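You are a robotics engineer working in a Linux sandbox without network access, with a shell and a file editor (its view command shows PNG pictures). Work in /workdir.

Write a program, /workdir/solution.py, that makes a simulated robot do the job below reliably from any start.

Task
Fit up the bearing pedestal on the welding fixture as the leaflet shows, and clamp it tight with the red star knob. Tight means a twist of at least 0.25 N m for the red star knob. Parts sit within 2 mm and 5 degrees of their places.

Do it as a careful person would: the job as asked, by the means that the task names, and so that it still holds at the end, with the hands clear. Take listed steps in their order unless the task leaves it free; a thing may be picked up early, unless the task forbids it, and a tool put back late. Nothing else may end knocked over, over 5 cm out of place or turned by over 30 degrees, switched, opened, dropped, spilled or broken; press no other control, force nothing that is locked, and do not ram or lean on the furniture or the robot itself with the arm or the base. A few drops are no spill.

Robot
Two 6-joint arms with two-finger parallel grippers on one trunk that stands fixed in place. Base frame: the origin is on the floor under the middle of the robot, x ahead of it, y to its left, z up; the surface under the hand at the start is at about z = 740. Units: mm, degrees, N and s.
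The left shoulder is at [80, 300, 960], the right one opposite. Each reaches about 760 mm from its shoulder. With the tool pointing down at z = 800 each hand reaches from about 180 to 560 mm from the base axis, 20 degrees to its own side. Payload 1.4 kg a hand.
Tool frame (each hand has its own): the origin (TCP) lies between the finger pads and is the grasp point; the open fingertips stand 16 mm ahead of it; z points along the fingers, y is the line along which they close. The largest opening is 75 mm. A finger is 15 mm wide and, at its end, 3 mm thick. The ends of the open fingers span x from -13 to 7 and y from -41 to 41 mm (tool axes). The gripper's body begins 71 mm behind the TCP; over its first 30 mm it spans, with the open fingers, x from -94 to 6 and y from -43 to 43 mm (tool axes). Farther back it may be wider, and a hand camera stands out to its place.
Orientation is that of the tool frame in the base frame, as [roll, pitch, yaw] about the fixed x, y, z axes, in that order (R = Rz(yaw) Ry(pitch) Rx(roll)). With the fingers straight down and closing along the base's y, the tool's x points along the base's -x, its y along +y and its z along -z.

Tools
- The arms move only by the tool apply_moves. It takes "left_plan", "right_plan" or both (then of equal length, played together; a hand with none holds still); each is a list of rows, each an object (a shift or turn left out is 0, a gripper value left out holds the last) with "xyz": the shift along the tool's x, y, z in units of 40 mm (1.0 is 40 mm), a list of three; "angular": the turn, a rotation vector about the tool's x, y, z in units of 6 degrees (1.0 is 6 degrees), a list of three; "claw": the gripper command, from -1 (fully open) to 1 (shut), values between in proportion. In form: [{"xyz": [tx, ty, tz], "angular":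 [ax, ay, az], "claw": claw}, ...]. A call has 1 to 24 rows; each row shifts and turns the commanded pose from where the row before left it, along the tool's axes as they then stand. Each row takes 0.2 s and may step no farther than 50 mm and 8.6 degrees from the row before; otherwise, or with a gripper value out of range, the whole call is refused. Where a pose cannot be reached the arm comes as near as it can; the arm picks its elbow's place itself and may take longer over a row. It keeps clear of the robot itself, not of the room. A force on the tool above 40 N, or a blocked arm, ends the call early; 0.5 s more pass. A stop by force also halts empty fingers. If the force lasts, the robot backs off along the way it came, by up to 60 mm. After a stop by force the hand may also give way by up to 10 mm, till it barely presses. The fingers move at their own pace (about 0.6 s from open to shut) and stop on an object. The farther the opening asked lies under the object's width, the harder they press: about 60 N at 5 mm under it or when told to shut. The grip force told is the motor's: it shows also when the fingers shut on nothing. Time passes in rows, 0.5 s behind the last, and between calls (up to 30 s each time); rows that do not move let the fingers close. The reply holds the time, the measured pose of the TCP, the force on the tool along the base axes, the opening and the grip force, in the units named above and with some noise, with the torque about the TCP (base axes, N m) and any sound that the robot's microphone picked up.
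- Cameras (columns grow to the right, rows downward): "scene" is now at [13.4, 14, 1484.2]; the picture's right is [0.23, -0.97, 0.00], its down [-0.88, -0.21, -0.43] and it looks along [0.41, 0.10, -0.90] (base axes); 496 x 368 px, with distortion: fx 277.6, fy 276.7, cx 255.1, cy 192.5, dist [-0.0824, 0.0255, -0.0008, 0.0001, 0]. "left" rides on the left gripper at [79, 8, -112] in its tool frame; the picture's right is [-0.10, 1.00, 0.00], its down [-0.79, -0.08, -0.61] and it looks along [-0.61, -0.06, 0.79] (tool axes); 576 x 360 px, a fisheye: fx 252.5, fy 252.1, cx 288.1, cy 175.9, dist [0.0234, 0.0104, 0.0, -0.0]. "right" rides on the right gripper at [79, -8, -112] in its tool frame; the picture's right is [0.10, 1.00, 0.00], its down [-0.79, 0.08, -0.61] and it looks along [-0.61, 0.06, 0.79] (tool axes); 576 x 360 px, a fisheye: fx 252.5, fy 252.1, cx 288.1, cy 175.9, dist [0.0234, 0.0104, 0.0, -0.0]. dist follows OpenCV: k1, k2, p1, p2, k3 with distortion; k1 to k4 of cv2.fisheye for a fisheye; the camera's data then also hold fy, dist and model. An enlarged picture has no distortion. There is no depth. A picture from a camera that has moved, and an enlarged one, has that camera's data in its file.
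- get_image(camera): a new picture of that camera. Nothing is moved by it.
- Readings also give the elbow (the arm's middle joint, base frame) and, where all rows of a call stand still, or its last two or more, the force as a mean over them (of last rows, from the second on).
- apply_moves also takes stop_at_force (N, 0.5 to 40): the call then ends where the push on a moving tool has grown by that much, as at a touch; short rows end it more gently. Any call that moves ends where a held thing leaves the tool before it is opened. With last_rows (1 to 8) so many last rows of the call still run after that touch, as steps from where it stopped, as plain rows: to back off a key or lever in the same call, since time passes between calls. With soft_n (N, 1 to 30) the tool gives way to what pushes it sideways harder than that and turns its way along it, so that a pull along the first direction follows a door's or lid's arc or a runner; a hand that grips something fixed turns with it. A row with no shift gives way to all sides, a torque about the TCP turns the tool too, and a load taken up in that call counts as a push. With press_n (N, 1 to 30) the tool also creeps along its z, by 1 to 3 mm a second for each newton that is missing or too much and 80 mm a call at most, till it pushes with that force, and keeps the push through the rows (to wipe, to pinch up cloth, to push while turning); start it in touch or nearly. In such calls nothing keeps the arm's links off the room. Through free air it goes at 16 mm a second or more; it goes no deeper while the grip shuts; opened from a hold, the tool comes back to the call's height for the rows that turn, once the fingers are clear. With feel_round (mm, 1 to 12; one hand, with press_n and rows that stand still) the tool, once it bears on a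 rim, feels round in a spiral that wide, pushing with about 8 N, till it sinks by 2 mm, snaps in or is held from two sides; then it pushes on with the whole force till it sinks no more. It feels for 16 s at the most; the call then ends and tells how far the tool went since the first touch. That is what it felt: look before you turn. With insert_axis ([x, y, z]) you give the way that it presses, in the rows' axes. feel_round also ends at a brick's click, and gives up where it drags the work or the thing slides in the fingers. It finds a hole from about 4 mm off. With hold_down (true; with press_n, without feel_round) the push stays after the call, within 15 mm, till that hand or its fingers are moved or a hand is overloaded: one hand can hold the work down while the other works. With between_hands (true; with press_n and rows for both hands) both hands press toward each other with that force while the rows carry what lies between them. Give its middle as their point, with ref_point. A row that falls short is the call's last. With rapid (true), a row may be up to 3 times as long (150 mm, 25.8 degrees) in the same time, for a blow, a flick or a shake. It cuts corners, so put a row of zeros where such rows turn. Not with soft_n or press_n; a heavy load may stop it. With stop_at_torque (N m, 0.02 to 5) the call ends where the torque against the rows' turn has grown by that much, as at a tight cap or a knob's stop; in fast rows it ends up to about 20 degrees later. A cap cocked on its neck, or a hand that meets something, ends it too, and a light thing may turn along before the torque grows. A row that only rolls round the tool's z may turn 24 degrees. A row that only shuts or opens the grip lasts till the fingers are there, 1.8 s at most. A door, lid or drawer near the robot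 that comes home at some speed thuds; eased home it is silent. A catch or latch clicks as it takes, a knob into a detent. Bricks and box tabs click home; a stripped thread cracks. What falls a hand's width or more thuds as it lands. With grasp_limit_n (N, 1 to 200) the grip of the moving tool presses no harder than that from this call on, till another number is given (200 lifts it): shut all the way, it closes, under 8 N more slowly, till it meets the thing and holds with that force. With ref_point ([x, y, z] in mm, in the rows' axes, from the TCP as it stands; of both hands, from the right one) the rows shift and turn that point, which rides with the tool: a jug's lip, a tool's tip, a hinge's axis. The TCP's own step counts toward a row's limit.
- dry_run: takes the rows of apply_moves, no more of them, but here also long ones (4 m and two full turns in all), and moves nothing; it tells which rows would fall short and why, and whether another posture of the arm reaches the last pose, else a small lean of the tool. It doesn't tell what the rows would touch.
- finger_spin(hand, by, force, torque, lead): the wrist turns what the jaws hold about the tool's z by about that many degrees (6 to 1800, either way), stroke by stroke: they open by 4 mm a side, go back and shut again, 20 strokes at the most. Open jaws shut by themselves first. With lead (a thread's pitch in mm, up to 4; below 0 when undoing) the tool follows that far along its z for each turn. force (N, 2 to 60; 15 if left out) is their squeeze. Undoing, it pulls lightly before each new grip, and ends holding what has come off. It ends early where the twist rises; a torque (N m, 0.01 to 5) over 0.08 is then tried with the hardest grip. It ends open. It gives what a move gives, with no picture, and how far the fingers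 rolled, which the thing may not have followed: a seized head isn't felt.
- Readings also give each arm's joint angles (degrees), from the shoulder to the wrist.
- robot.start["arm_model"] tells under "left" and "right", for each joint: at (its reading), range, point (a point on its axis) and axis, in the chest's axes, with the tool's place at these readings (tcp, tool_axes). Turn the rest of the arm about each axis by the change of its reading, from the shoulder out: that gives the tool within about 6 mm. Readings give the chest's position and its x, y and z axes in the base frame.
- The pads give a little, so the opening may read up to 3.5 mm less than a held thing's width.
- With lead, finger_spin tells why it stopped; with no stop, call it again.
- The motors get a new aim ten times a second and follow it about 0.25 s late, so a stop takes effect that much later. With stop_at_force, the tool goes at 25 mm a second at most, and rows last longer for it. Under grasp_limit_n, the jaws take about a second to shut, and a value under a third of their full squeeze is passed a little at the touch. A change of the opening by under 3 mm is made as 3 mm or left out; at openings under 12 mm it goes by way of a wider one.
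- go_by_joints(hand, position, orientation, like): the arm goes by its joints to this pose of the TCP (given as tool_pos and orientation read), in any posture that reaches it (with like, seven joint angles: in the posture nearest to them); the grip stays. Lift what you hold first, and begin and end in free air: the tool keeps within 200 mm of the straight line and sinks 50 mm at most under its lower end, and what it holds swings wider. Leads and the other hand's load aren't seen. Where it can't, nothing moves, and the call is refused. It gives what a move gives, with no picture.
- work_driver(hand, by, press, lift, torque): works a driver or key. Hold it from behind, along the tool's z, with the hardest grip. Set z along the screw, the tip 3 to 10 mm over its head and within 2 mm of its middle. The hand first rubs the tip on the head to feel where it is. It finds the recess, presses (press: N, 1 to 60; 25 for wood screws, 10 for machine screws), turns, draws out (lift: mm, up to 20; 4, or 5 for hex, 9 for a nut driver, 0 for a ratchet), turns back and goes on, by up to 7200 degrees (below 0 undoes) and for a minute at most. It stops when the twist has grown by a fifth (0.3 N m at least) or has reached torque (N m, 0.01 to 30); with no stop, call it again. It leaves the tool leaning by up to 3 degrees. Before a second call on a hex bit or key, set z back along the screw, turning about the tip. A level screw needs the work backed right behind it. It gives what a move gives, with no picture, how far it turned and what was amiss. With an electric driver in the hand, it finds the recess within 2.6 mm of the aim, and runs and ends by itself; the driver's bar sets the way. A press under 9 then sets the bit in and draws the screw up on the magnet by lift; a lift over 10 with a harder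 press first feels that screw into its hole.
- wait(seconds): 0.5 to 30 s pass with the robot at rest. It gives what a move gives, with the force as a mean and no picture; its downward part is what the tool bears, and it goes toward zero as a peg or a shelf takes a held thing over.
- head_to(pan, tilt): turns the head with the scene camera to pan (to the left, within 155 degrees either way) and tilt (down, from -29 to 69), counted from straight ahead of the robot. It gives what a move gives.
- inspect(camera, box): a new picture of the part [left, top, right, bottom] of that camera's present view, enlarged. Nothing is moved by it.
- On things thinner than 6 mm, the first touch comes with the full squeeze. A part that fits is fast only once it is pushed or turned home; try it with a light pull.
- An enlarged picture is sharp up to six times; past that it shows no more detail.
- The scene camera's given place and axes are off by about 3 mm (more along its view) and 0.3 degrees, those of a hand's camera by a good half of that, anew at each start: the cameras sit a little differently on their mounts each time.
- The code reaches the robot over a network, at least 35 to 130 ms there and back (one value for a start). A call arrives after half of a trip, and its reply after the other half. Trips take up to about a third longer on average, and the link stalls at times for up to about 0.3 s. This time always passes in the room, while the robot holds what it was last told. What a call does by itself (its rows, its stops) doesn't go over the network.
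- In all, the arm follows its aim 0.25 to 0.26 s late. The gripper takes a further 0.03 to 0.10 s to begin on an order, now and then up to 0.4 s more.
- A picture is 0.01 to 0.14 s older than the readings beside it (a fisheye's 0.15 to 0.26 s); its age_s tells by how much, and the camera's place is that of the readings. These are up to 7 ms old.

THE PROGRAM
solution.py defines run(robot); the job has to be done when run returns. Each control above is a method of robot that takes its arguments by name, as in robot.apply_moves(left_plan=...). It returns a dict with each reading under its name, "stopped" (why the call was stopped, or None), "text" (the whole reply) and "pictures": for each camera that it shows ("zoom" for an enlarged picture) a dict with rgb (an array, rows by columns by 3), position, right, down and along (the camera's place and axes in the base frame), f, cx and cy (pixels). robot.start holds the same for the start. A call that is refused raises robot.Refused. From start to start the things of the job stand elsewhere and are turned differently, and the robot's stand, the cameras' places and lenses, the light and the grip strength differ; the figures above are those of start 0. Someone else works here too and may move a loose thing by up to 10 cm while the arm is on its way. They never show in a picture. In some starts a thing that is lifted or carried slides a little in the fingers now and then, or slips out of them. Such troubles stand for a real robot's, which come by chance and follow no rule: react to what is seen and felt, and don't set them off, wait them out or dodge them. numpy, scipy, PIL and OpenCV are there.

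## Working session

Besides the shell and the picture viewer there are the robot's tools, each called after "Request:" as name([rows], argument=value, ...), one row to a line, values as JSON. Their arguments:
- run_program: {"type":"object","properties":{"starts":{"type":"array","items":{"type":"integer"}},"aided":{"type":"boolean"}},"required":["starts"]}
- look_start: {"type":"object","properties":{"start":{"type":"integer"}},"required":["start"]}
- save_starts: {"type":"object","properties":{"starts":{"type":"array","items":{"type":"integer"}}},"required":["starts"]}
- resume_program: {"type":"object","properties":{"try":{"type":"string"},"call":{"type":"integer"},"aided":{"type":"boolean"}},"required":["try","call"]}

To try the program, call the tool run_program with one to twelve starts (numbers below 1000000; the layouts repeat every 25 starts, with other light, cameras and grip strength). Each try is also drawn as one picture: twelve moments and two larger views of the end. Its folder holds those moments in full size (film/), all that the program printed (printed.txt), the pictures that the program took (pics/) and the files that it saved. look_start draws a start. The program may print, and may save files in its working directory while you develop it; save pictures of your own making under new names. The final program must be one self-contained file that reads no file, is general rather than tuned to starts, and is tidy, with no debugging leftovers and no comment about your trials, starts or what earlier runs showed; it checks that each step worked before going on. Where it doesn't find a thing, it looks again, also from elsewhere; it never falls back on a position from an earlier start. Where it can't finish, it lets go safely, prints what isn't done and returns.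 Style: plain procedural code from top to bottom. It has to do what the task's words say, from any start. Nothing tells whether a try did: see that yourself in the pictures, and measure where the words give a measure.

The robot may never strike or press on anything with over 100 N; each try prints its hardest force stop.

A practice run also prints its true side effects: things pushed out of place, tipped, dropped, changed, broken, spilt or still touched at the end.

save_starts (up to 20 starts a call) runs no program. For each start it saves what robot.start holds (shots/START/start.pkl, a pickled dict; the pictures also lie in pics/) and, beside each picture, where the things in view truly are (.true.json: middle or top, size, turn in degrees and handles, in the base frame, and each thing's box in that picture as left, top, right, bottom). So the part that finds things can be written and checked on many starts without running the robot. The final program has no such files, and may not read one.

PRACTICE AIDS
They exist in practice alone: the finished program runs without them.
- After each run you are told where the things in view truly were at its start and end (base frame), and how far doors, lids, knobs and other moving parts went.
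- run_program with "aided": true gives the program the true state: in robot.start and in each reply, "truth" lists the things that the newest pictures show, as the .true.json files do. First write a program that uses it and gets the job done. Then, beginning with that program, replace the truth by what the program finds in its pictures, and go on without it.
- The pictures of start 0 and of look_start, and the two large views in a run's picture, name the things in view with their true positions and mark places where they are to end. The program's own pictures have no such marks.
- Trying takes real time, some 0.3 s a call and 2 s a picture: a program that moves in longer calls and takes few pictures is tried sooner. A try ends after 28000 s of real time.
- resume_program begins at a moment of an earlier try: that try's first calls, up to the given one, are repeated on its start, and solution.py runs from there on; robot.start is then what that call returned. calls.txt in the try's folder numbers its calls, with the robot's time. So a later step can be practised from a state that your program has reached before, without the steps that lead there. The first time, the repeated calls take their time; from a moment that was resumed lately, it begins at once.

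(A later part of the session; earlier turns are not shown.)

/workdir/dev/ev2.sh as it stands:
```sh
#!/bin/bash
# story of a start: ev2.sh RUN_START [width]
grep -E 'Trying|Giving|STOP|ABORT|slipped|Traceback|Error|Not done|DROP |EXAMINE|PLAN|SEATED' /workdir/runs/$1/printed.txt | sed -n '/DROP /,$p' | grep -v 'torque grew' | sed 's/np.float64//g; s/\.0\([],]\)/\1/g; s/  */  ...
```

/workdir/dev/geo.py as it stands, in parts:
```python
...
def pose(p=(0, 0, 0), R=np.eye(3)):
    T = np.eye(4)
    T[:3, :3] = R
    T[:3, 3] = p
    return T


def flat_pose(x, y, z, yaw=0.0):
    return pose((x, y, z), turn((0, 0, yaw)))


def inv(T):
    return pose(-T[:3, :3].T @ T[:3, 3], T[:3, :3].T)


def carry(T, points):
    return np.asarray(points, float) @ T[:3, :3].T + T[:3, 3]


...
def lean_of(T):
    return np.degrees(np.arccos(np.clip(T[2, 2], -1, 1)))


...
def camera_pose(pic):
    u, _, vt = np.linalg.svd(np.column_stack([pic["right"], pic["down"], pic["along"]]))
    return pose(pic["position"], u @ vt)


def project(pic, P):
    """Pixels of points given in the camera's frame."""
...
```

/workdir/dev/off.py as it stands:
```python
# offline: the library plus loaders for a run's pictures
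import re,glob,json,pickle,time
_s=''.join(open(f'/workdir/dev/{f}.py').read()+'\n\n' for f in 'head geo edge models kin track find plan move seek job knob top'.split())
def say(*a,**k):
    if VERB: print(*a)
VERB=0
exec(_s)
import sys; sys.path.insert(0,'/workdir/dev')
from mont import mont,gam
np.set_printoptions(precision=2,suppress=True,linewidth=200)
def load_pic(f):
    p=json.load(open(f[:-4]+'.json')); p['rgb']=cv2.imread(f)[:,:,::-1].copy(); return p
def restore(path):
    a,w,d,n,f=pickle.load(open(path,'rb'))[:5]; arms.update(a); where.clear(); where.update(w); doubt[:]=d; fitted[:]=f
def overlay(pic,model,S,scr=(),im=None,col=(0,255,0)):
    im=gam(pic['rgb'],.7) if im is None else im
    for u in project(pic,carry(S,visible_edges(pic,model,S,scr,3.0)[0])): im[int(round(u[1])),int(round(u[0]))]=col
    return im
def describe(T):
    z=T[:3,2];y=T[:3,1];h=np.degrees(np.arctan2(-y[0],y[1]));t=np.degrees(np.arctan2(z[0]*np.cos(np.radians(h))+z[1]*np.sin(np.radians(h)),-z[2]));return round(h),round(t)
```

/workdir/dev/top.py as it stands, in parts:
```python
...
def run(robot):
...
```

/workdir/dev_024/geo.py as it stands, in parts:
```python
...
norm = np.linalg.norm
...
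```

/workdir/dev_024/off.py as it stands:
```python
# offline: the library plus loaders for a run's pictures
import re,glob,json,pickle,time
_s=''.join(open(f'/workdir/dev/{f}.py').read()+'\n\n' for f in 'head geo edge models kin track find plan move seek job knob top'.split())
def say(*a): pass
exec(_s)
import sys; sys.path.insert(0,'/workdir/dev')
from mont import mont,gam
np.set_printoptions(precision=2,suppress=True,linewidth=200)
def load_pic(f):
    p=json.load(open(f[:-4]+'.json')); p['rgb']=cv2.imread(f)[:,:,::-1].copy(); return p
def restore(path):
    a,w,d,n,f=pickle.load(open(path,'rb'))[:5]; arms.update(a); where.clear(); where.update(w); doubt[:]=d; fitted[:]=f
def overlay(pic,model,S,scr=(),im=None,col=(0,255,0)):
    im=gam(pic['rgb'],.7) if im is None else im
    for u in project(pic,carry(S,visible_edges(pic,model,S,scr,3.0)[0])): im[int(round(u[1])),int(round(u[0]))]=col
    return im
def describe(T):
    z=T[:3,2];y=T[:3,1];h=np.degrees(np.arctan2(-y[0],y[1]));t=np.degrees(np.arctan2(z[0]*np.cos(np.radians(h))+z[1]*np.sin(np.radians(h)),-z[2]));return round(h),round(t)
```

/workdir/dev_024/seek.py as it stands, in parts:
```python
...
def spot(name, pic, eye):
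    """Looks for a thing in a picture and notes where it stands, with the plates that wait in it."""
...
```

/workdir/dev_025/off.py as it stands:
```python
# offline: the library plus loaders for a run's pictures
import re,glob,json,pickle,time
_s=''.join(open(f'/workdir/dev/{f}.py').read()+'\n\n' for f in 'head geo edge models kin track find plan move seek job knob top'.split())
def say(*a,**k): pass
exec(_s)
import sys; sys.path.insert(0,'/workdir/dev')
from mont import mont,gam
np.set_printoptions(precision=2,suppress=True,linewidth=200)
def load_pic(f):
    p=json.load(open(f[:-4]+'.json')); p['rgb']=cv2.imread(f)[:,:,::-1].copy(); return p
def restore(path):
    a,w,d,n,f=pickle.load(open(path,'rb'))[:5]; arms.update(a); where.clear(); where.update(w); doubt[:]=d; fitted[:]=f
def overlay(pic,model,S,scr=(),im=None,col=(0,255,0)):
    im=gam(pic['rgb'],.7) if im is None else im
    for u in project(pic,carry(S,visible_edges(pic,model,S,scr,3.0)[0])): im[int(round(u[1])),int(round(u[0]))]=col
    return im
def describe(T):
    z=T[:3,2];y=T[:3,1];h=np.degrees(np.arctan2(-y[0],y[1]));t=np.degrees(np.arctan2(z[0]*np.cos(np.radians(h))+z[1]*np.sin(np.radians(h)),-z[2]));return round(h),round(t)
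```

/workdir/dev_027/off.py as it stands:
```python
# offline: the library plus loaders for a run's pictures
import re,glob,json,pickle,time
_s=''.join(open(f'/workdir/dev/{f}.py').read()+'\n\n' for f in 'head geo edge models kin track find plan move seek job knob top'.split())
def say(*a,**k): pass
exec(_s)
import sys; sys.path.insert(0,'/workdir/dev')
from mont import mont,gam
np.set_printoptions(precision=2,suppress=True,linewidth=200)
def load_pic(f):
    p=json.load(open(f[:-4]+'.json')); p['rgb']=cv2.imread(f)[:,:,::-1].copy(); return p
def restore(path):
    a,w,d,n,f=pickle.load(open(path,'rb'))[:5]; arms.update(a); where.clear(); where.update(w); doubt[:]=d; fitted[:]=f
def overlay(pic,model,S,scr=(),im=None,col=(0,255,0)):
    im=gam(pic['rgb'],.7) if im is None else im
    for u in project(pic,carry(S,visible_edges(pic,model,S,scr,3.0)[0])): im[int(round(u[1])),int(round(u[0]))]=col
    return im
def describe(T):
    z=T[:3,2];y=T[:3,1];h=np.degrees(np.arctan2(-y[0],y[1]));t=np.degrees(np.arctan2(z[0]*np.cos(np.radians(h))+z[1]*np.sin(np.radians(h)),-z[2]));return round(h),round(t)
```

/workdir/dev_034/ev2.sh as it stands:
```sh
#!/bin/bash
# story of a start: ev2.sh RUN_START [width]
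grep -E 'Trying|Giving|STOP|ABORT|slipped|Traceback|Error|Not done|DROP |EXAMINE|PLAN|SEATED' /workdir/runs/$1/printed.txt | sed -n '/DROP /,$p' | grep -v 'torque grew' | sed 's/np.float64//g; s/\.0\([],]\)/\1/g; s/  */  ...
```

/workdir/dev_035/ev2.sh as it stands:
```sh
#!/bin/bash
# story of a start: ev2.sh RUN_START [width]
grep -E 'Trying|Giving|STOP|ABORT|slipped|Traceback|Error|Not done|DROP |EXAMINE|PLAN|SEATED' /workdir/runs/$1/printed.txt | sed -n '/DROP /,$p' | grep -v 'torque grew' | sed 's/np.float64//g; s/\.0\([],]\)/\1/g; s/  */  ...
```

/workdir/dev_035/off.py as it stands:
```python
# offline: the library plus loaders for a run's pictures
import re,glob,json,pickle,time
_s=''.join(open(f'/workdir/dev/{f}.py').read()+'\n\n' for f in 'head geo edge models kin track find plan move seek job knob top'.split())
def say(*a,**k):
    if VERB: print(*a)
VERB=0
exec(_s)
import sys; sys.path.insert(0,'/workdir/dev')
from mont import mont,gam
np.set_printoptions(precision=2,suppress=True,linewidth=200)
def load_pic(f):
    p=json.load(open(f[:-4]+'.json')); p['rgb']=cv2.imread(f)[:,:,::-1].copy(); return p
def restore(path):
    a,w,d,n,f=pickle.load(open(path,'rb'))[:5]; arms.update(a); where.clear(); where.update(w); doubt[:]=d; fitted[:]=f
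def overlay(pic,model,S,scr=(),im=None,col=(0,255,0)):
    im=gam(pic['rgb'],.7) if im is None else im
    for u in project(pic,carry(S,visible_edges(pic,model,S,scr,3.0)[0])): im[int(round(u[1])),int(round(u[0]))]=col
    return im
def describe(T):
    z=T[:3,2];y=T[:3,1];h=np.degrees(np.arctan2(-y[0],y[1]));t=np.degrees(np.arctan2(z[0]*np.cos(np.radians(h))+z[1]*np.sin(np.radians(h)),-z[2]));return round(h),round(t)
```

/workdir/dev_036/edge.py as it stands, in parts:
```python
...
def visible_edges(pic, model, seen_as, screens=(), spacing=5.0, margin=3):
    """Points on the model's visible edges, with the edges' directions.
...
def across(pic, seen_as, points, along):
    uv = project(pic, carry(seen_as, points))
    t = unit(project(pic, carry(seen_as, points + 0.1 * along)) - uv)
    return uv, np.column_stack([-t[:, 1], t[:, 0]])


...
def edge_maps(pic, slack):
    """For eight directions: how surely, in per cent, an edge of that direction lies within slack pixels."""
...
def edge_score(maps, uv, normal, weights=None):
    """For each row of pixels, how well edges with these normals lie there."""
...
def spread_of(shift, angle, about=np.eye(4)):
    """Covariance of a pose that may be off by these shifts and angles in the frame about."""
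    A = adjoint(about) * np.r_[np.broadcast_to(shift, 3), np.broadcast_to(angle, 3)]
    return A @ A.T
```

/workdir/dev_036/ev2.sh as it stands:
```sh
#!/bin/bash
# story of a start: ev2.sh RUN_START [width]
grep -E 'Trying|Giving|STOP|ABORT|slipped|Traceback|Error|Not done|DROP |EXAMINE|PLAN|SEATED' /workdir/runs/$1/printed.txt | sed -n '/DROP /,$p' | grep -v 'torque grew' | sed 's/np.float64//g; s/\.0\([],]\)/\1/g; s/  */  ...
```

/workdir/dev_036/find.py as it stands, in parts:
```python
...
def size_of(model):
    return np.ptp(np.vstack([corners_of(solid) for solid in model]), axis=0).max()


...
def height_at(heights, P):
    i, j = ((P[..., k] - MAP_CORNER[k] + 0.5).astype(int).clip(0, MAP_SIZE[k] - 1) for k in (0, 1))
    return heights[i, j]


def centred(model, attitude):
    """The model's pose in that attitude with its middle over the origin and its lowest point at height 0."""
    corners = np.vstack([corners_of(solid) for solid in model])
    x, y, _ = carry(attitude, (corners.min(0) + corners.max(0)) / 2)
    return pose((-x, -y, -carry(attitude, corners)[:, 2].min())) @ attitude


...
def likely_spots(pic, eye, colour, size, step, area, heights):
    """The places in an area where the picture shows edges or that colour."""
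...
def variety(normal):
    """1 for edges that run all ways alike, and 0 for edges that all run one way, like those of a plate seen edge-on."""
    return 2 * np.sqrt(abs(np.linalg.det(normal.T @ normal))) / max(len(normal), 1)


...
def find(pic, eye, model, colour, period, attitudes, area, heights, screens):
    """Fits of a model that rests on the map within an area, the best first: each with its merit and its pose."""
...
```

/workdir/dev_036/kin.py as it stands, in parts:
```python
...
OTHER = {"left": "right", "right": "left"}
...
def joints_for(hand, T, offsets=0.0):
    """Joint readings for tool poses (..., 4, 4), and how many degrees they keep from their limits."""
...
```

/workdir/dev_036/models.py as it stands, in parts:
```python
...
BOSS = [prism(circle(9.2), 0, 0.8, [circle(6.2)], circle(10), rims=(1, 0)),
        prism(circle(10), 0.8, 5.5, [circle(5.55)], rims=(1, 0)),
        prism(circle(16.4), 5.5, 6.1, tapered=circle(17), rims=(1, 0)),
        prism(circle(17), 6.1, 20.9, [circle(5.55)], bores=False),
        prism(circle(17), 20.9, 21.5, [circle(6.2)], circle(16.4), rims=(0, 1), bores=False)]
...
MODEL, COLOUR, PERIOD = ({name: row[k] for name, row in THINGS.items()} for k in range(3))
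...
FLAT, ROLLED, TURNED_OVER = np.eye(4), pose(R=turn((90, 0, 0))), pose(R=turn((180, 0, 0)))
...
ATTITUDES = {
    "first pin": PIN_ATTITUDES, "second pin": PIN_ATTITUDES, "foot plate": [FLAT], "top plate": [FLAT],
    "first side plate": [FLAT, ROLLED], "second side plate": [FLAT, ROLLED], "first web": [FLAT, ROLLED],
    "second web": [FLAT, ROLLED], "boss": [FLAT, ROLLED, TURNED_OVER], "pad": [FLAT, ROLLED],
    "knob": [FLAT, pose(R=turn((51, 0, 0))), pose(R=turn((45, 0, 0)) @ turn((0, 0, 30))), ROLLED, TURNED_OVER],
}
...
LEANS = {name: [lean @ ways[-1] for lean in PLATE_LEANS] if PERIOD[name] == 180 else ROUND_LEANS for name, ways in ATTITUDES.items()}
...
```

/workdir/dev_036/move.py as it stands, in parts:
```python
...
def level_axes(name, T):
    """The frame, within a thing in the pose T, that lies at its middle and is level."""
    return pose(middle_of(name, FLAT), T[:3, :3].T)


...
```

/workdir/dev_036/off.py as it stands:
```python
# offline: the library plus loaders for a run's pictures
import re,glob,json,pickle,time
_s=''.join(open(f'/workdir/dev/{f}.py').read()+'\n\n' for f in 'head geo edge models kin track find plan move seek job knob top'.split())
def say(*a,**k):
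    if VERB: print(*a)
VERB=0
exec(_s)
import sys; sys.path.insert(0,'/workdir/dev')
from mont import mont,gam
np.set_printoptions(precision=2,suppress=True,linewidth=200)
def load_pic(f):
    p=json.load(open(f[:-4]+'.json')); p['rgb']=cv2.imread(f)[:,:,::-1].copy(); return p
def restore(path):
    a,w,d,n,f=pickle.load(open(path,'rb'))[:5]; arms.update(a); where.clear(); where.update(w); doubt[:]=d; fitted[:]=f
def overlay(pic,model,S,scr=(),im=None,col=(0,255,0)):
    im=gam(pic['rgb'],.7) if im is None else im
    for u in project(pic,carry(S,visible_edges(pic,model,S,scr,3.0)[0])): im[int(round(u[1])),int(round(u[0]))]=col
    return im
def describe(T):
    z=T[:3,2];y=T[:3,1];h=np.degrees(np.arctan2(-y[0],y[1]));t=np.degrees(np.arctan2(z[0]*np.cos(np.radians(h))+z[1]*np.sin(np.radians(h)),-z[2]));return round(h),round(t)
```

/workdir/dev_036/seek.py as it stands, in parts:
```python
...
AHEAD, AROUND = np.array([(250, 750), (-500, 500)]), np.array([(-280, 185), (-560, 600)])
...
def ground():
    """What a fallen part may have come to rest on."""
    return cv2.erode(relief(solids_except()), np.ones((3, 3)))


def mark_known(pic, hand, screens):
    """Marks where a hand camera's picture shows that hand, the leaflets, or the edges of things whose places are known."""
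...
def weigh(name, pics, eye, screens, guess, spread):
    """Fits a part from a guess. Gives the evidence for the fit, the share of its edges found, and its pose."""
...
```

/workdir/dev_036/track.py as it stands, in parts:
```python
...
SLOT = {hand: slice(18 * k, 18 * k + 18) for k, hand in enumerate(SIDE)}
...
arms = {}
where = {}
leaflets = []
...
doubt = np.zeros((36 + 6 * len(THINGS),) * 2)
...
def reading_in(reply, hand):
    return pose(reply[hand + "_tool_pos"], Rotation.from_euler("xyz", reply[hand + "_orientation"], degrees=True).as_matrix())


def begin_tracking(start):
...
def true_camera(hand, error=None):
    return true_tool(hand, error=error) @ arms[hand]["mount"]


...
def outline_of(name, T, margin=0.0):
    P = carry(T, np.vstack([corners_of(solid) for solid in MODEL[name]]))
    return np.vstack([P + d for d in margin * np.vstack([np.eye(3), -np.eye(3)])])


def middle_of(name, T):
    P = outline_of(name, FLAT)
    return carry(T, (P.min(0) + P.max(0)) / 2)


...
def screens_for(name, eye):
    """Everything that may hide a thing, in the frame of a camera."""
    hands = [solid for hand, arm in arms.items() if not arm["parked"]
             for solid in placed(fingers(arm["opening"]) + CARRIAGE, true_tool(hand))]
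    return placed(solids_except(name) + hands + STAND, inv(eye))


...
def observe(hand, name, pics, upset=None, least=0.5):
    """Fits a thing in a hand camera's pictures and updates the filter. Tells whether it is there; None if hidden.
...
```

```bash
cd /workdir; cp clean_036.py solution.py; for s in 78 79 80 82; do echo == $s; grep -E 'DROP |Trying|Giving' runs/039_start$s/printed.txt | sed 's/np.float64//g; s/  */ /g; s/\] \[.*//' | cut -c1-70 | grep -v "met something" | tr '\n' ';'; echo; done; echo == 81; bash dev/ev2.sh 039_start81 120 | sed -n '/DROP boss\|DROP pad\|PLAN boss/,$p' | head -50; echo == 84; bash dev/ev2.sh 039_start84 120 | sed -n '/PLAN knob/,$p' | head -12
```

```text
== 78
[63] DROP first pin [ 1.49 21.58 0.51;[65] DROP shut to 10.6;[262] DROP second side plate [ 1.36 15.21 0.41;[264] DROP shut to 36.1;Trying again: the right hand was stopped on its way down.;Trying again: the first side plate no longer stands right.;[482] DROP first web [ 1.54 52.66 2.32;[484] DROP shut to 0.0;[668] DROP boss [ 2.43 60.5 0.43;[670] DROP shut to 0.0;Trying again: the left hand was stopped on its way down.;
== 79
[61] DROP first pin [ 0.48 39.17 0.35;[63] DROP shut to 0.0;Trying again: the right hand was stopped on its way down.;[306] DROP second side plate [ 4.13 25.08 0.56;[308] DROP shut to 8.5;[509] DROP first web [ 1.6 54.9 0.66;[511] DROP shut to 0.0;Trying again: the right hand was stopped on its way down.;[791] DROP knob [ 1.42 25.16 0.18;[793] DROP shut to 39.6;Trying again: the right hand was stopped on its way down.;
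== 80
[58] DROP first pin [ 1.18 33.91 0.59;[60] DROP shut to 0.0;Trying again: the right hand was stopped on its way down.;Trying again: the fingers did not get round the first pin.;Trying again: the fingers did not get round the first pin.;[605] DROP second side plate [ 0.49 14.17 0.18;[607] DROP shut to 9.1;Trying again: the right hand was stopped on its way down.;[739] DROP top plate [ 2.72 64.81 1.49;[741] DROP shut to 0.0;[823] DROP boss [ 0.37 54.79 0.3 ;[825] DROP shut to 0.0;Trying again: the right hand was stopped on its way down.;
== 82
Trying again: the first pin is not where it was.;[195] DROP foot plate [ 0.8 102.12 0.87;[197] DROP shut to 0.0;[247] DROP first side plate [ 2.93 24.45 0.61;[249] DROP shut to 7.4;Trying again: the first side plate cannot be reached.;Trying again: the fingers did not get round the first side plate.;[609] DROP second web [ 3.95 57.03 1.29;[611] DROP shut to 0.0;[912] DROP knob [ 4.25 21.74 1.19;[914] DROP shut to 0.0;Trying again: the right hand was stopped on its way down.;
== 81
[860] PLAN boss right (80, 30) (30, 30) 1.4 34 50 True [365.23 27.69 740. ] 0 0
[888] DROP boss [ 2.01 58.56 0.46] [571.09 -60.16 898.76] fixture [569.27 -59.31]
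[890] DROP shut to 0.0
Trying again: the right hand was stopped on its way down.
The boss has slipped out of the fingers.
[903] EXAMINE boss [572.98 -59.02 908.78] [((-0.19), (0.35), 128, [658, 15, 758]), ((-0.34), (0.32), 25, [657, 14, 748])
[912] EXAMINE boss [572.98 -59.02 908.78] [((0.3), (0.48), 10, [648, -66, 788]), ((0.23), (0.44), 5, [582, -64, 856]), (
[930] EXAMINE boss [689.32 -74.93 757.12] [((-0.19), (0.33), 45, [618, 5, 793]), ((-0.28), (0.31), 135, [615, -1, 801]),
[938] EXAMINE boss [689.32 -74.93 757.12] [((-1.1), (0.27), 36, [675, -72, 755]), ((-1.17), (0.27), 3, [647, -70, 787]),
[947] EXAMINE boss [ 369.51 -597.63 757.44] [((-0.16), (0.37), 89, [361, -610, 756]), ((-0.22), (0.37), 77, [358, -588, 
[955] EXAMINE boss [ 369.51 -597.63 757.44] [((0.16), (0.43), 90, [405, -611, 756]), ((-0.23), (0.36), 90, [376, -613, 7
[964] EXAMINE boss [572.98 -59.02 908.78] [((0.14), (0.44), 128, [653, 18, 756]), ((0.03), (0.41), 55, [659, 15, 757]), 
[972] EXAMINE boss [572.98 -59.02 908.78] [((0.28), (0.46), 4, [584, -64, 855]), ((0.27), (0.46), 20, [682, -84, 754]), 
[982] EXAMINE boss [572.98 -59.02 908.78] [((0.31), (0.48), 53, [664, -164, 754]), ((0.11), (0.43), 47, [667, -173, 753]
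[995] EXAMINE boss [572.98 -59.02 908.78] [((0.07), (0.54), 5, [570, -58, 896]), ((-0.54), (0.33), 101, [493, 5, 794]), 
[1008] EXAMINE boss [572.98 -59.02 908.78] [((-0.05), (0.37), 6, [567, -56, 887]), ((-1.0), (0.28), 51, [571, -218, 759]
[1021] EXAMINE boss [529.27 -59.39 775.5 ] [((2.94), (0.84), 88, [594, -66, 863]), ((0.71), (0.59), 108, [682, -33, 757]
[1029] PLAN boss right (-7, 63) (-50, -25) 4.9 34 48 False [605.15 -66.9 863.24] 88 0
[1064] SEATED? boss [231.41 103.86 2.05] [ -29.68 -229.5 -103.86]
[1064] PLAN boss right (100, 28) (30, 30) 1.5 34 50 True [339.72 -30.05 736.34] 2 0
[1122] SEATED? boss [0.24 1.24 0.28] [-0.23 -0.04 1.24]
[1122] PLAN pad right (-40, 30) (30, 30) 1.4 40 56 True [ 411.31 -191.58 740. ] 0 0
[1168] SEATED? pad [0.25 6.12 0.49] [-0.16 0.2 6.12]
[1168] PLAN pad right (30, 35) (30, 35) 1.8 40 56 True [569.47 -59.15 868.12] 0 0
[1196] SEATED? pad [0.27 6.08 0.54] [-0.25 0.11 6.08]
[1196] PLAN pad right (30, 36) (30, 35) 1.8 40 56 True [569.38 -59.07 868.08] 1 0
[1224] SEATED? pad [0.51 6.2 0.5 ] [ 0.46 -0.21 6.2 ]
[1224] PLAN pad right (30, 35) (30, 35) 1.8 40 56 True [569.06 -59.77 868.2 ] 0 0
[1256] SEATED? pad [0.38 6.56 0.52] [-0.28 -0.26 6.56]
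[1256] PLAN pad right (30, 36) (30, 35) 1.8 40 56 True [569.01 -59.03 868.56] 1 0
[1286] SEATED? pad [0.63 6.57 0.51] [-0.44 -0.44 6.57]
[1286] PLAN pad right (30, 36) (30, 35) 1.8 40 56 True [568.83 -58.87 868.57] 1 0
[1320] SEATED? pad [0.63 6.26 0.53] [-0.52 -0.35 6.26]
[1320] PLAN pad right (30, 36) (30, 35) 1.8 40 56 True [568.92 -58.79 868.26] 1 0
[1346] SEATED? pad [0.18 6.48 0.5 ] [-0.13 -0.11 6.48]
[1346] PLAN pad right (30, 35) (30, 35) 1.8 40 56 True [569.16 -59.18 868.48] 0 0
[1373] SEATED? pad [0.5 6.16 0.57] [-0.45 -0.2 6.16]
[1373] PLAN pad right (30, 36) (30, 35) 1.8 40 56 True [569.07 -58.86 868.16] 1 0
[1407] SEATED? pad [0.08 6.53 0.5 ] [-0.02 -0.08 6.53]
[1407] PLAN pad right (30, 35) (30, 35) 1.8 40 56 True [569.2 -59.29 868.53] 0 0
[1435] SEATED? pad [0.26 6.18 0.61] [-0.23 -0.11 6.18]
[1435] PLAN pad right (30, 36) (30, 35) 1.8 40 56 True [569.16 -59.08 868.18] 1 0
[1462] SEATED? pad [0.18 6.16 0.55] [ 0.18 -0.03 6.16]
[1462] PLAN pad right (30, 36) (30, 35) 1.8 40 56 True [569.25 -59.49 868.16] 1 0
[1496] SEATED? pad [0.24 6.3 0.57] [-0.13 -0.21 6.3 ]
Giving up: nothing has worked for the pad.
Not done: pad, knob, tightening.
== 84
[723] PLAN knob right (100, 25) (50, 25) 1.0 42 66 True [318.79 89.31 740. ] 0 0
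[750] DROP knob [ 1.57 25.55 0.47] [ 519.12 -108.61 897.45] fixture [ 520.69 -108.57]
[752] DROP shut to 0.0
Trying again: the right hand was stopped on its way down.
The knob has slipped out of the fingers.
[761] EXAMINE knob [ 519.06 -108.79 908.36] [((-2.41), (0.09), 4, [521, -112, 894]), ((-2.67), (0.09), 1, [520, -107, 88
[768] EXAMINE knob [ 519.06 -108.79 908.36] [((-0.9), (0.27), 91, [491, -174, 812]), ((-0.95), (0.27), 64, [519, -261, 7
[788] EXAMINE knob [441.85 2.85 796.49] [((0.2), (0.44), 115, [529, 131, 768]), ((-0.4), (0.35), 116, [543, 134, 771]), 
[800] EXAMINE knob [441.85 2.85 796.49] [((0.09), (0.42), 121, [560, 125, 769]), ((-0.04), (0.39), 56, [587, 125, 768]),
[809] EXAMINE knob [ 519.06 -108.79 908.36] [((-2.29), (0.1), 3, [522, -111, 893]), ((-2.75), (0.07), 2, [521, -107, 887
[815] EXAMINE knob [ 519.06 -108.79 908.36] [((0.25), (0.43), 63, [514, -265, 758]), ((-0.74), (0.29), 64, [526, -259, 7
[822] EXAMINE knob [ 519.06 -108.79 908.36] [((-1.24), (0.23), 91, [453, -87, 798]), ((-3.17), (0.02), 0, [521, -108, 89
```

```bash
cd /workdir; cat dev/vm.py; grep -E "^\[(10[0-9][0-9]|11[0-2][0-9])\].*(see .* boss|CONFIRM|EXAMINE|gripped)" runs/039_start81/printed.txt | sed 's/np.float64//g; s/  */ /g' | cut -c1-200; ls runs/039_start81/v* | sed 's/.*v//;s/.jpg//' | awk '$1>890 && $1<1130' | tr '\n' ' '
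```

```text
import sys,glob,cv2
sys.path.insert(0,'/workdir/dev')
from mont import mont
# usage: vm.py RUN:calls [RUN:calls ...] cols width
ims=[];labels=[]
for spec in sys.argv[1:-2]:
    d,calls=spec.split(':'); d=d.replace('_','_start') if 'start' not in d else d
    fs=sorted(glob.glob(f'/workdir/runs/{d}/v*.jpg'))
    for w in calls.split(','):
        f=min(fs,key=lambda f:abs(int(f.split('/v')[-1][:-4])-int(w))); ims.append(cv2.imread(f)[:,:,::-1]); labels.append(d.split('start')[1]+':'+f[-8:-4])
mont(ims,min(len(ims),int(sys.argv[-2])),w=int(sys.argv[-1]),labels=labels)
[1008] EXAMINE boss [572.98 -59.02 908.78] [((-0.05), (0.37), 6, [567.0, -56.0, 887.0]), ((-1.0), (0.28), 51, [571.0, -218.0, 759.0]), ((-1.07), (0.27), 107, [487.0, 25.0, 790.0]), ((-1.23), (0.19), 7
[1021] EXAMINE boss [529.27 -59.39 775.5 ] [((2.94), (0.84), 88, [594.0, -66.0, 863.0]), ((0.71), (0.59), 108, [682.0, -33.0, 757.0]), ((0.58), (0.51), 12, [644.0, -42.0, 788.0]), ((0.21), (0.44), 6, 
[1026] CONFIRM boss right 2.94 1.42 0.73 88 [594. -66. 864.] [0. 1. 1. 0. 0. 0.]
[1027] CONFIRM boss right 0.71 -2.79 0.0 108 [682. -33. 757.] [ 0. 0. 0. -0. 0. 0.]
[1029] see right boss 0.71 [-0.11 -0.33 -0.13 0.09 0.05 -0. ] 
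[1034] see right boss 0.83 [ 0.23 -0.2 -0.68 0.09 -0.21 0.01] 
[1037] see right boss 0.77 [ 0.19 -0.16 -0.01 -0.05 -0.02 0. ] 
[1045] gripped boss 32.4 [-0.01 -1.59 0. -0.14 0.34 0.17]
[1048] see right boss 0.77 [-1.66 1.03 0.15 4.46 0.19 0. ] UP
[1053] see right boss 0.82 [ 0.1 -1.17 0.73 -3.18 -0.18 0. ] UP
[1064] see right boss 0.85 [ 0.23 1.03 -0.04 2.19 0.18 0.01] UP
[1071] see right boss 0.83 [-0.12 -0.01 -1.78 -1.71 -0.25 -0.01] 
[1074] see right boss 0.75 [-0.36 -0.12 -0.1 -0.36 -0.14 -0. ] 
[1084] gripped boss 32.4 [-0.22 -0.85 0.35 0.12 -0.02 0.36]
[1087] see right boss 0.7 [-0.65 -0.65 -0.76 -0.61 -0.24 -0. ] 
[1092] see right boss 0.68 [-0.43 -0.4 -2.71 -1.35 1.17 -0. ] UP
[1099] see right boss 0.71 [-0.02 -0.05 -0.03 -0. -0.02 -0. ] 
[1109] see right boss 0.73 [-0. -0.04 -0.02 -0.02 0. -0. ] 
[1118] see right boss 0.72 [ 0.05 -0.03 0.02 -0.01 -0.02 -0. ] 
[1122] see right boss 0.84 [ 0.15 -0.17 0.53 -0.14 0.12 -0. ] 
1029 1034 1037 1048 1053 1064 1071 1074 1087 1092 1099 1109 1118 1122 1127 
```

```bash
cd /workdir; python3 dev/vm.py 039_81:1029,1037,1048,1064,1071,1087,1092,1122 4 340
```

```text
(no output)
```

View /tmp/a.png

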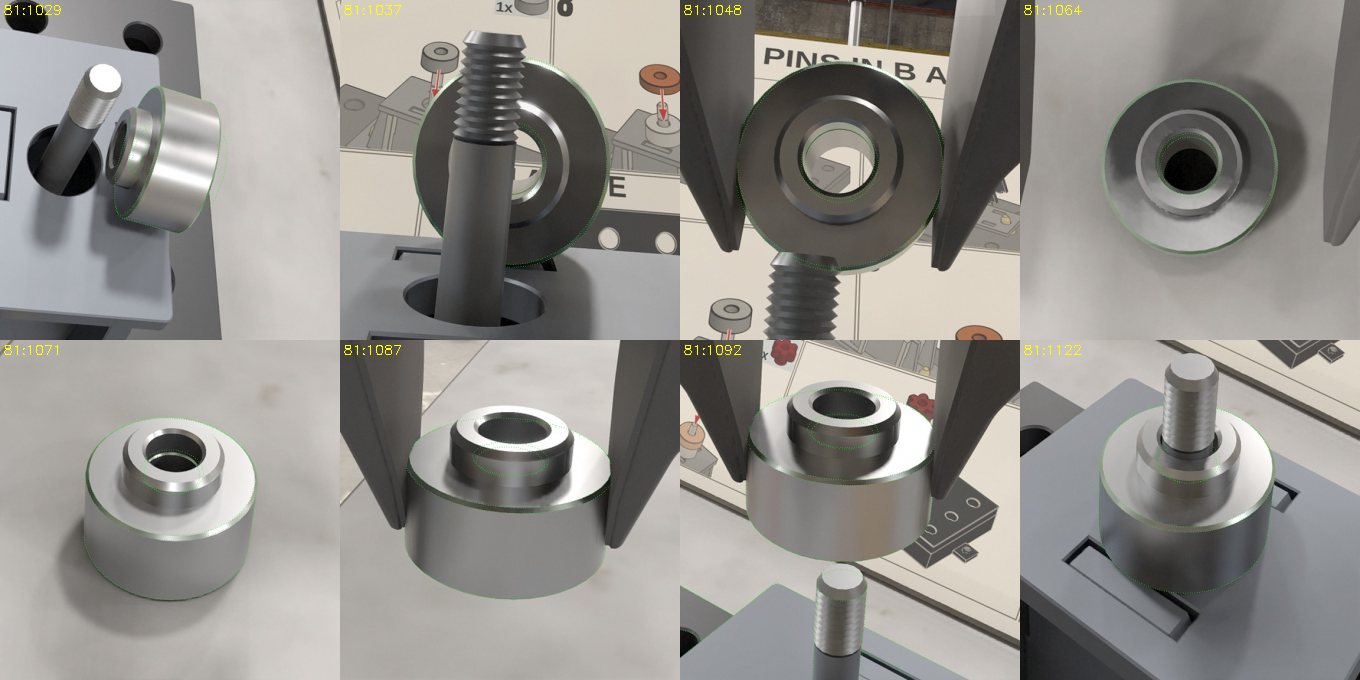

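```bash
cd /workdir; cat /tmp/bm.py; ls runs/039_start81/pics | grep -v zoom | grep png | awk -F_ '$1>975 && $1<1190' | tr '\n' ' '; ls runs/039_start81/cp_* | tail -22 | head -8
```

```text
exec(open('/workdir/dev/off.py').read())
import os
begin_tracking(pickle.load(open('/workdir/shots/0/start.pkl','rb')))
mode=sys.argv[1];os.makedirs(f'/tmp/fits_{mode}',exist_ok=True)
def setup(f):
    global true_camera
    c=pickle.load(open(f,'rb'));where.clear();where.update(c['where']);true_camera=lambda h,e=None:c['eye']
    c['hand']=c['hand'] or 'right'; arms[c['hand']]['opening']=75
    return c
if __name__=='__main__':
  for f in [f for f in sorted(glob.glob('/tmp/cases/*')) if re.search(sys.argv[3],f)][eval(sys.argv[2])]:
    c=setup(f);t0=time.time();name,eye,screens,spot=c['name'],c['eye'],c['screens'],c['spot'];tag=f.split('/')[-1][:-4]
    pic=mark_known(c['pic'],c['hand'],screens)
    area = np.clip(spot[:2, None] + (-160, 160), *(AROUND + where["fixture"][:2, 3:]).T[..., None])
    finds = find(pic, eye, MODEL[name], COLOUR[name], PERIOD[name], ATTITUDES[name] + LEANS[name], area, ground(), screens)
    guesses = [roughly(name, T) for merit, T in finds[:10] if merit > 0.45] + usual_places(name, spot)
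    fits=distinct([weigh(name,[pic],eye,screens,*g) for g in guesses],20,30)
    pickle.dump((finds,fits),open(f'/tmp/fits_{mode}/{tag}.pkl','wb'))
    h0=[k for k,(m,T) in enumerate(finds) if norm(middle_of(name,T)-c['true'])<9]
    hit=[k for k,(e,s,T) in enumerate(fits) if norm(middle_of(name,T)-c['true'])<9]
    w=[(e,s) for e,s,T in fits if norm(middle_of(name,T)-c['true'])>12]
    print(tag,'find',h0[0] if h0 else '-','rank',hit[0] if hit else 'MISS','e%.2f s%.2f'%fits[hit[0]][:2] if hit else '','w e%.2f s%.2f'%max(w,default=(0,0)),f'{time.time()-t0:.0f}s',flush=True)
1005_right.png 1006_right.png 1012_right.png 1013_right.png 1022_right.png 1023_right.png 1030_right.png 1031_right.png 1042_left.png 1043_left.png 1052_right.png 1053_right.png 1066_left.png 1067_left.png 1079_right.png 1080_right.png 1088_right.png 1089_right.png 1092_right.png 1097_right.png 1100_right.png 1112_right.png 1117_right.png 1128_right.png 1135_right.png 1138_right.png 1151_right.png 1156_right.png 1163_right.png 1174_right.png 1183_right.png 1187_right.png 978_scene.png 989_right.png 990_right.png 997_right.png 998_right.png runs/039_start81/cp_1407.pkl
runs/039_start81/cp_1435.pkl
runs/039_start81/cp_1462.pkl
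runs/039_start81/cp_166.pkl
runs/039_start81/cp_197.pkl
runs/039_start81/cp_255.pkl
runs/039_start81/cp_303.pkl
runs/039_start81/cp_342.pkl
```

```bash
cd /workdir; ls /tmp/cases | wc -l; ls /tmp/cases | tr '\n' ' '; ls /tmp/*.py | tr '\n' ' '; ls runs/039_start81/pics | grep png | awk -F_ '$1>955 && $1<992' | tr '\n' ' '; python3 - <<'E'
import cv2,numpy as np,glob
d='runs/039_start81/pics/'
fs=sorted([f for f in glob.glob(d+'*.png') if 'zoom' not in f and 'scene' not in f and 950<int(f.split('/')[-1].split('_')[0])<1095],key=lambda f:int(f.split('/')[-1].split('_')[0]))
fs=[f for f in fs if f.replace(f.split('/')[-1].split('_')[0]+'_',str(int(f.split('/')[-1].split('_')[0])+1)+'_') not in fs]
ims=[]
for f in fs:
    i=cv2.imread(f)[::-1,::-1][90:,108:468].copy(); cv2.putText(i,f.split('/')[-1][:-4],(3,14),0,.5,(0,255,255)); ims.append(i)
while len(ims)%4: ims.append(ims[0]*0)
im=np.vstack([np.hstack(ims[k:k+4]) for k in range(0,len(ims),4)])
cv2.imwrite('/tmp/a.png',(255*(im/255.)**.7).astype(np.uint8))
E
```

```text
108
028_20_boss.pkl 028_20_first-side-plate.pkl 028_20_foot-plate.pkl 028_20_knob.pkl 028_20_pad.pkl 028_20_second-pin.pkl 030_21_boss.pkl 030_21_first-pin.pkl 030_21_foot-plate.pkl 030_21_knob.pkl 030_21_second-web.pkl 030_22_boss.pkl 030_22_first-pin.pkl 030_22_foot-plate.pkl 030_22_knob.pkl 030_22_pad.pkl 030_22_second-side-plate.pkl 030_23_boss.pkl 030_23_first-pin.pkl 030_23_first-side-plate.pkl 030_23_foot-plate.pkl 030_23_knob.pkl 030_23_pad.pkl 030_24_first-pin.pkl 030_24_foot-plate.pkl 030_24_knob.pkl 030_24_pad.pkl 030_24_second-web.pkl 030_26_boss.pkl 030_26_first-pin.pkl 030_26_foot-plate.pkl 030_26_knob.pkl 030_26_pad.pkl 030_26_second-web.pkl 030_27_boss.pkl 030_27_first-pin.pkl 030_27_first-web.pkl 030_27_foot-plate.pkl 030_28_boss.pkl 030_28_first-pin.pkl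 030_28_knob.pkl 030_28_pad.pkl 030_28_second-web.pkl 030_28_top-plate.pkl 030_33_boss.pkl 030_33_first-pin.pkl 030_33_foot-plate.pkl 030_33_knob.pkl 030_33_pad.pkl 030_33_second-side-plate.pkl 030_35_boss.pkl 030_35_first-web.pkl 030_35_foot-plate.pkl 030_35_second-pin.pkl 030_37_boss.pkl 030_37_foot-plate.pkl 030_37_pad.pkl 030_37_second-pin.pkl 030_37_second-web.pkl 031_13_131_second-pin.pkl 031_14_54_first-pin.pkl 031_21_179_second-pin.pkl 031_21_63_first-pin.pkl 032_13_655_knob.pkl 032_19_166_foot-plate.pkl 032_4_88_first-pin.pkl 032_51_635_knob.pkl 032_57_478_top-plate.pkl 032_57_574_top-plate.pkl 032_6_485_foot-plate.pkl 033_12_96_second-pin.pkl 033_17_104_second-pin.pkl 033_18_515_first-web.pkl 033_4_494_top-plate.pkl 033_4_666_pad.pkl 033_9_58_first-pin.pkl 034_60_220_first-side-plate.pkl 034_61_265_second-side-plate.pkl 034_61_653_pad.pkl 034_61_725_knob.pkl 034_63_290_second-side-plate.pkl 034_63_457_second-web.pkl 034_64_267_first-side-plate.pkl 034_64_805_knob.pkl 034_65_356_second-side-plate.pkl 034_65_499_second-web.pkl 034_65_56_first-pin.pkl 034_65_683_second-web.pkl 034_66_115_second-pin.pkl 034_66_451_first-web.pkl 034_66_681_pad.pkl 034_66_764_knob.pkl 034_68_294_second-side-plate.pkl 034_68_469_second-web.pkl 034_68_597_top-plate.pkl 034_68_693_boss.pkl 034_68_701_boss.pkl 034_68_803_boss.pkl 034_68_97_second-pin.pkl 034_70_225_first-side-plate.pkl 034_70_377_first-web.pkl 034_70_401_first-web.pkl 034_73_321_second-side-plate.pkl 034_73_334_second-side-plate.pkl 034_73_342_second-side-plate.pkl 034_74_210_first-side-plate.pkl 034_74_221_first-side-plate.pkl 034_74_232_first-side-plate.pkl /tmp/at.py /tmp/at2.py /tmp/b.py /tmp/bl.py /tmp/bm.py /tmp/c.py /tmp/d.py /tmp/drop.py /tmp/exp.py /tmp/f.py /tmp/fa.py /tmp/fit.py /tmp/ft.py /tmp/fu.py /tmp/fv.py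 /tmp/g.py /tmp/inject.py /tmp/inject2.py /tmp/l19.py /tmp/l19b.py /tmp/lf.py /tmp/lf2.py /tmp/ln.py /tmp/m.py /tmp/mk.py /tmp/mm.py /tmp/mv.py /tmp/p.py /tmp/pm.py /tmp/probe.py /tmp/q4.py /tmp/q5.py /tmp/r.py /tmp/r2.py /tmp/s.py /tmp/sf.py /tmp/sl.py /tmp/sol.py /tmp/st.py /tmp/sv.py /tmp/t.py /tmp/t2.py /tmp/tr.py /tmp/u.py /tmp/v.py /tmp/w.py /tmp/x.py 959_right.png 960_right.png 961_zoom.png 962_zoom.png 963_zoom.png 964_zoom.png 967_right.png 968_right.png 969_zoom.png 971_zoom.png 972_zoom.png 973_zoom.png 974_zoom.png 978_scene.png 979_zoom.png 980_zoom.png 981_zoom.png 982_zoom.png 983_zoom.png 984_zoom.png 989_right.png 990_right.png 991_zoom.png 
```

View /tmp/a.png

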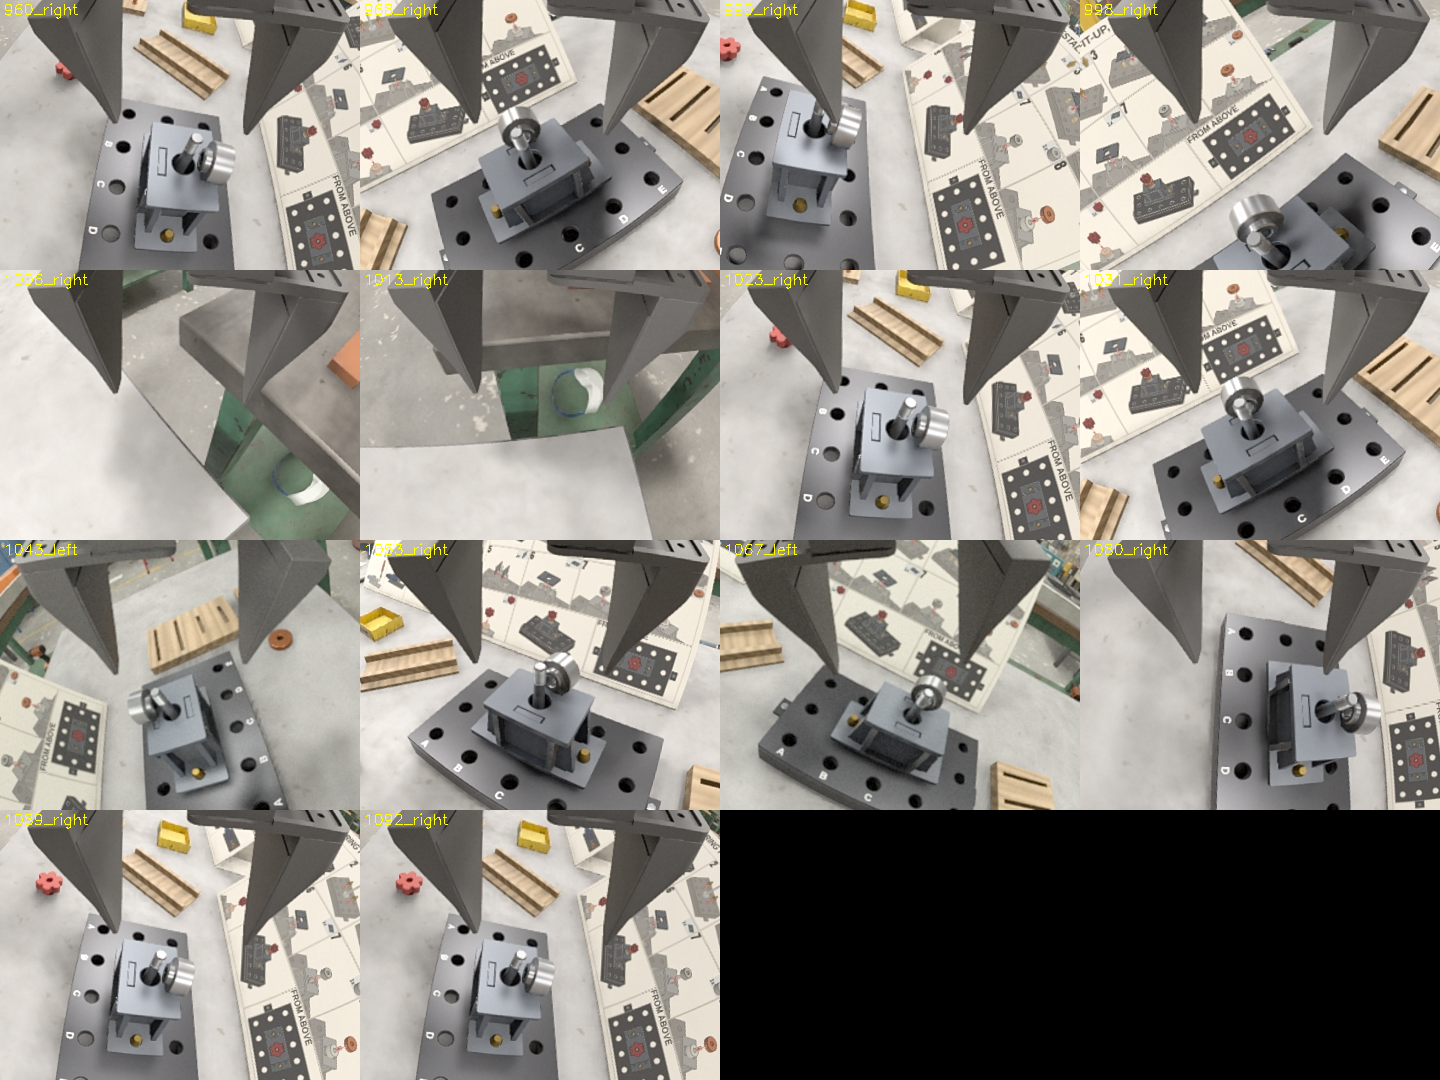

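```bash
cd /workdir; cat > /tmp/rp.py <<'E'
exec(open('/workdir/dev/off.py').read())
begin_tracking(pickle.load(open('/workdir/shots/0/start.pkl','rb')))
def replay(run,cp,picname):
    """state of the checkpoint, with the arm put where the picture was taken"""
    d='/workdir/runs/'+run.replace('_','_start')
    st=pickle.load(open(f'{d}/cp_{cp}.pkl','rb')); restore(f'{d}/cp_{cp}.pkl'); leaflets[:]=st[5]
    hand=picname.split('_')[1]; pic=load_pic(f'{d}/pics/{picname}.png')
    lens=arms[hand]['lens']; pic={**{k:v for k,v in lens.items() if k in ('f','fy','cx','cy','dist','model')},**pic}
    reading=camera_pose(pic)@inv(inv(reading_in(S0,hand))@camera_pose(S0['pictures'][hand]))
    arms[hand].update(joints=joints_for(hand,reading)[0],opening=75,parked=False,slack=np.zeros(6)); arms[OTHER[hand]]['parked']=True
    doubt[SLOT[hand],SLOT[hand]]+=np.diag(np.r_[np.zeros(12),2,2,2,.5,.5,.5])**2
    observe(hand,'fixture',[pic])
    return hand,pic
S0=pickle.load(open('/workdir/shots/0/start.pkl','rb'))
E
cat > /tmp/b81.py <<'E'
exec(open('/tmp/rp.py').read())
name='boss';true=np.array([594,-66,863]);spot=np.array([573,-59,908.])
of=distinct
for pn in sys.argv[1:]:
    hand,pic=replay('039_81',894,pn)
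    eye=true_camera(hand);screens=screens_for(name,eye);pic=mark_known(pic,hand,screens)
    area = np.clip(spot[:2, None] + (-160, 160), *(AROUND + where["fixture"][:2, 3:]).T[..., None])
    H=ground();size=size_of(MODEL[name])
    spots=likely_spots(pic,eye,COLOUR[name],size,2,area,H)
    near=norm(spots-true[:2],axis=1)
    def distinct(finds,size,count):
        if len(finds[0])==3 and len(finds)>30:
            a=sorted(finds,key=lambda f:-f[0]);k=[i for i,f in enumerate(a) if norm(middle_of(name,f[-1])-true)<8]
            if k: print('   lean',round(lean_of(a[0][-1])),'best %.2f'%a[0][0],'true rank',k[0],'%.2f'%a[k[0]][0])
        return of(finds,size,count)
    print(pn,'spots',len(spots),'near',(near<3).sum(),'rank',np.flatnonzero(near<3)[:2])
    finds=find(pic,eye,MODEL[name],COLOUR[name],PERIOD[name],ATTITUDES[name]+LEANS[name],area,H,screens)
    print('   ',[(k,round(float(m),2),round(lean_of(T)),T[0,2].round(1)) for k,(m,T) in enumerate(finds) if norm(middle_of(name,T)-true)<9],[round(float(m),2) for m,_ in finds[:4]])
E
ls runs/039_start81/cp_8* runs/039_start81/cp_9*; OMP_NUM_THREADS=1 python3 /tmp/b81.py 960_right 968_right 1023_right 1053_right 1089_right
```

```text
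runs/039_start81/cp_860.pkl
runs/039_start81/cp_894.pkl
960_right spots 8000 near 4 rank [6924 6972]
   lean 90 best 0.21 true rank 53 0.14
   lean 20 best 0.21 true rank 57 0.15
   lean 40 best 0.24 true rank 64 0.14
   lean 115 best 0.20 true rank 36 0.15
   lean 135 best 0.24 true rank 34 0.15
   lean 160 best 0.23 true rank 13 0.20
    [] [0.77, 0.73, 0.67, 0.62]
968_right spots 8000 near 2 rank [6994 7262]
   lean 90 best 0.26 true rank 11 0.23
   lean 20 best 0.26 true rank 26 0.21
   lean 40 best 0.26 true rank 21 0.22
   lean 60 best 0.27 true rank 80 0.16
   lean 115 best 0.31 true rank 13 0.22
   lean 135 best 0.25 true rank 32 0.19
   lean 160 best 0.22 true rank 35 0.17
    [] [1.0, 0.84, 0.75, 0.75]
1023_right spots 8000 near 4 rank [7321 7411]
   lean 90 best 0.21 true rank 54 0.13
   lean 20 best 0.20 true rank 34 0.16
   lean 40 best 0.22 true rank 29 0.15
   lean 115 best 0.22 true rank 27 0.16
   lean 135 best 0.22 true rank 15 0.17
   lean 160 best 0.24 true rank 27 0.17
    [] [0.84, 0.83, 0.82, 0.74]
1053_right spots 8000 near 4 rank [6033 6145]
    [] [0.66, 0.58, 0.5, 0.49]
1089_right spots 8000 near 0 rank []
    [] [0.88, 0.83, 0.81, 0.78]ls: cannot access 'runs/039_start81/cp_9*': No such file or directory
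```

```bash
cd /workdir; cat > /tmp/b81b.py <<'E'
exec(open('/tmp/rp.py').read())
name='boss';true=np.array([594,-66,863]);spot=np.array([573,-59,908.])
ims=[]
for pn in sys.argv[1:]:
    hand,pic=replay('039_81',894,pn)
    eye=true_camera(hand);screens=screens_for(name,eye);pic=mark_known(pic,hand,screens)
    H=ground();size=size_of(MODEL[name]);res=[]
    for yaw in range(0,360,15):
        L=flat_pose(0,0,0,yaw)@centred(BOSS,ROLLED); T=pose(true-middle_of(name,L))@L
        res.append(weigh(name,[pic],eye,screens,T,spread_of(3,6,level_axes(name,T))))
    res=distinct(res,20,2)
    for e,s,T in res:
        S=inv(eye)@T;p,a=visible_edges(pic,BOSS,S,(),size/25,-999);uv,n=across(pic,S,p,a)
        maps=edge_maps(pic,2)*(pic['free']>0)
        print(pn,'e%.2f s%.2f'%(e,s),T[:3,2].round(2),middle_of(name,T).round(1),'low',outline_of(name,T)[:,2].min().round(1),'coarse %.2f'%edge_score(maps,uv[None],n)[0],'unmasked %.2f'%edge_score(edge_maps(pic,2),uv[None],n)[0],'var %.2f'%variety(n),'floor',height_at(H,middle_of(name,T)))
    im=gam(pic['rgb'],.7);im[pic['free']==0]=im[pic['free']==0]*(1,.5,.5)
    u,v=project(pic,carry(inv(eye),true)).astype(int)
    im=overlay(pic,BOSS,inv(eye)@res[0][2],screens,im)
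    ims.append(cv2.resize(cv2.getRectSubPix(im,(110,110),(int(u),int(v))),(330,330),interpolation=0))
cv2.imwrite('/tmp/a.png',np.hstack(ims)[:,:,::-1])
E
OMP_NUM_THREADS=1 python3 /tmp/b81b.py 960_right 968_right 1053_right 1089_right
```

```text
960_right e1.19 s0.78 [-1.    0.09  0.04] [594.9 -66.2 862.7] low 845.5 coarse 0.14 unmasked 0.37 var 0.88 floor 846.0077
960_right e1.07 s0.77 [ 1.   -0.09  0.  ] [590.5 -65.1 862.2] low 845.2 coarse 0.14 unmasked 0.41 var 0.87 floor 846.0077
968_right e1.73 s0.96 [-0.98  0.18 -0.01] [595.3 -66.4 863. ] low 845.9 coarse 0.20 unmasked 0.42 var 0.98 floor 846.00714
968_right e1.22 s0.95 [ 1.   -0.09 -0.01] [591.7 -65.5 860.8] low 843.7 coarse 0.17 unmasked 0.43 var 0.99 floor 846.00714
1053_right e0.53 s0.80 [ 0.96 -0.28 -0.  ] [593.4 -65.9 862.4] low 845.4 coarse 0.05 unmasked 0.32 var 0.98 floor 846.00916
1053_right e-0.01 s0.00 [-0.71  0.71  0.  ] [594. -66. 863.] low 846.0 coarse 0.01 unmasked 0.15 var 0.84 floor 846.00916
1089_right e1.03 s0.72 [-1.   -0.   -0.01] [593.1 -68.  861.2] low 844.1 coarse 0.08 unmasked 0.27 var 0.86 floor 846.0062
1089_right e0.78 s0.67 [-0.97 -0.23  0.  ] [592.3 -64.5 862.8] low 845.8 coarse 0.09 unmasked 0.26 var 0.91 floor 846.0062
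```

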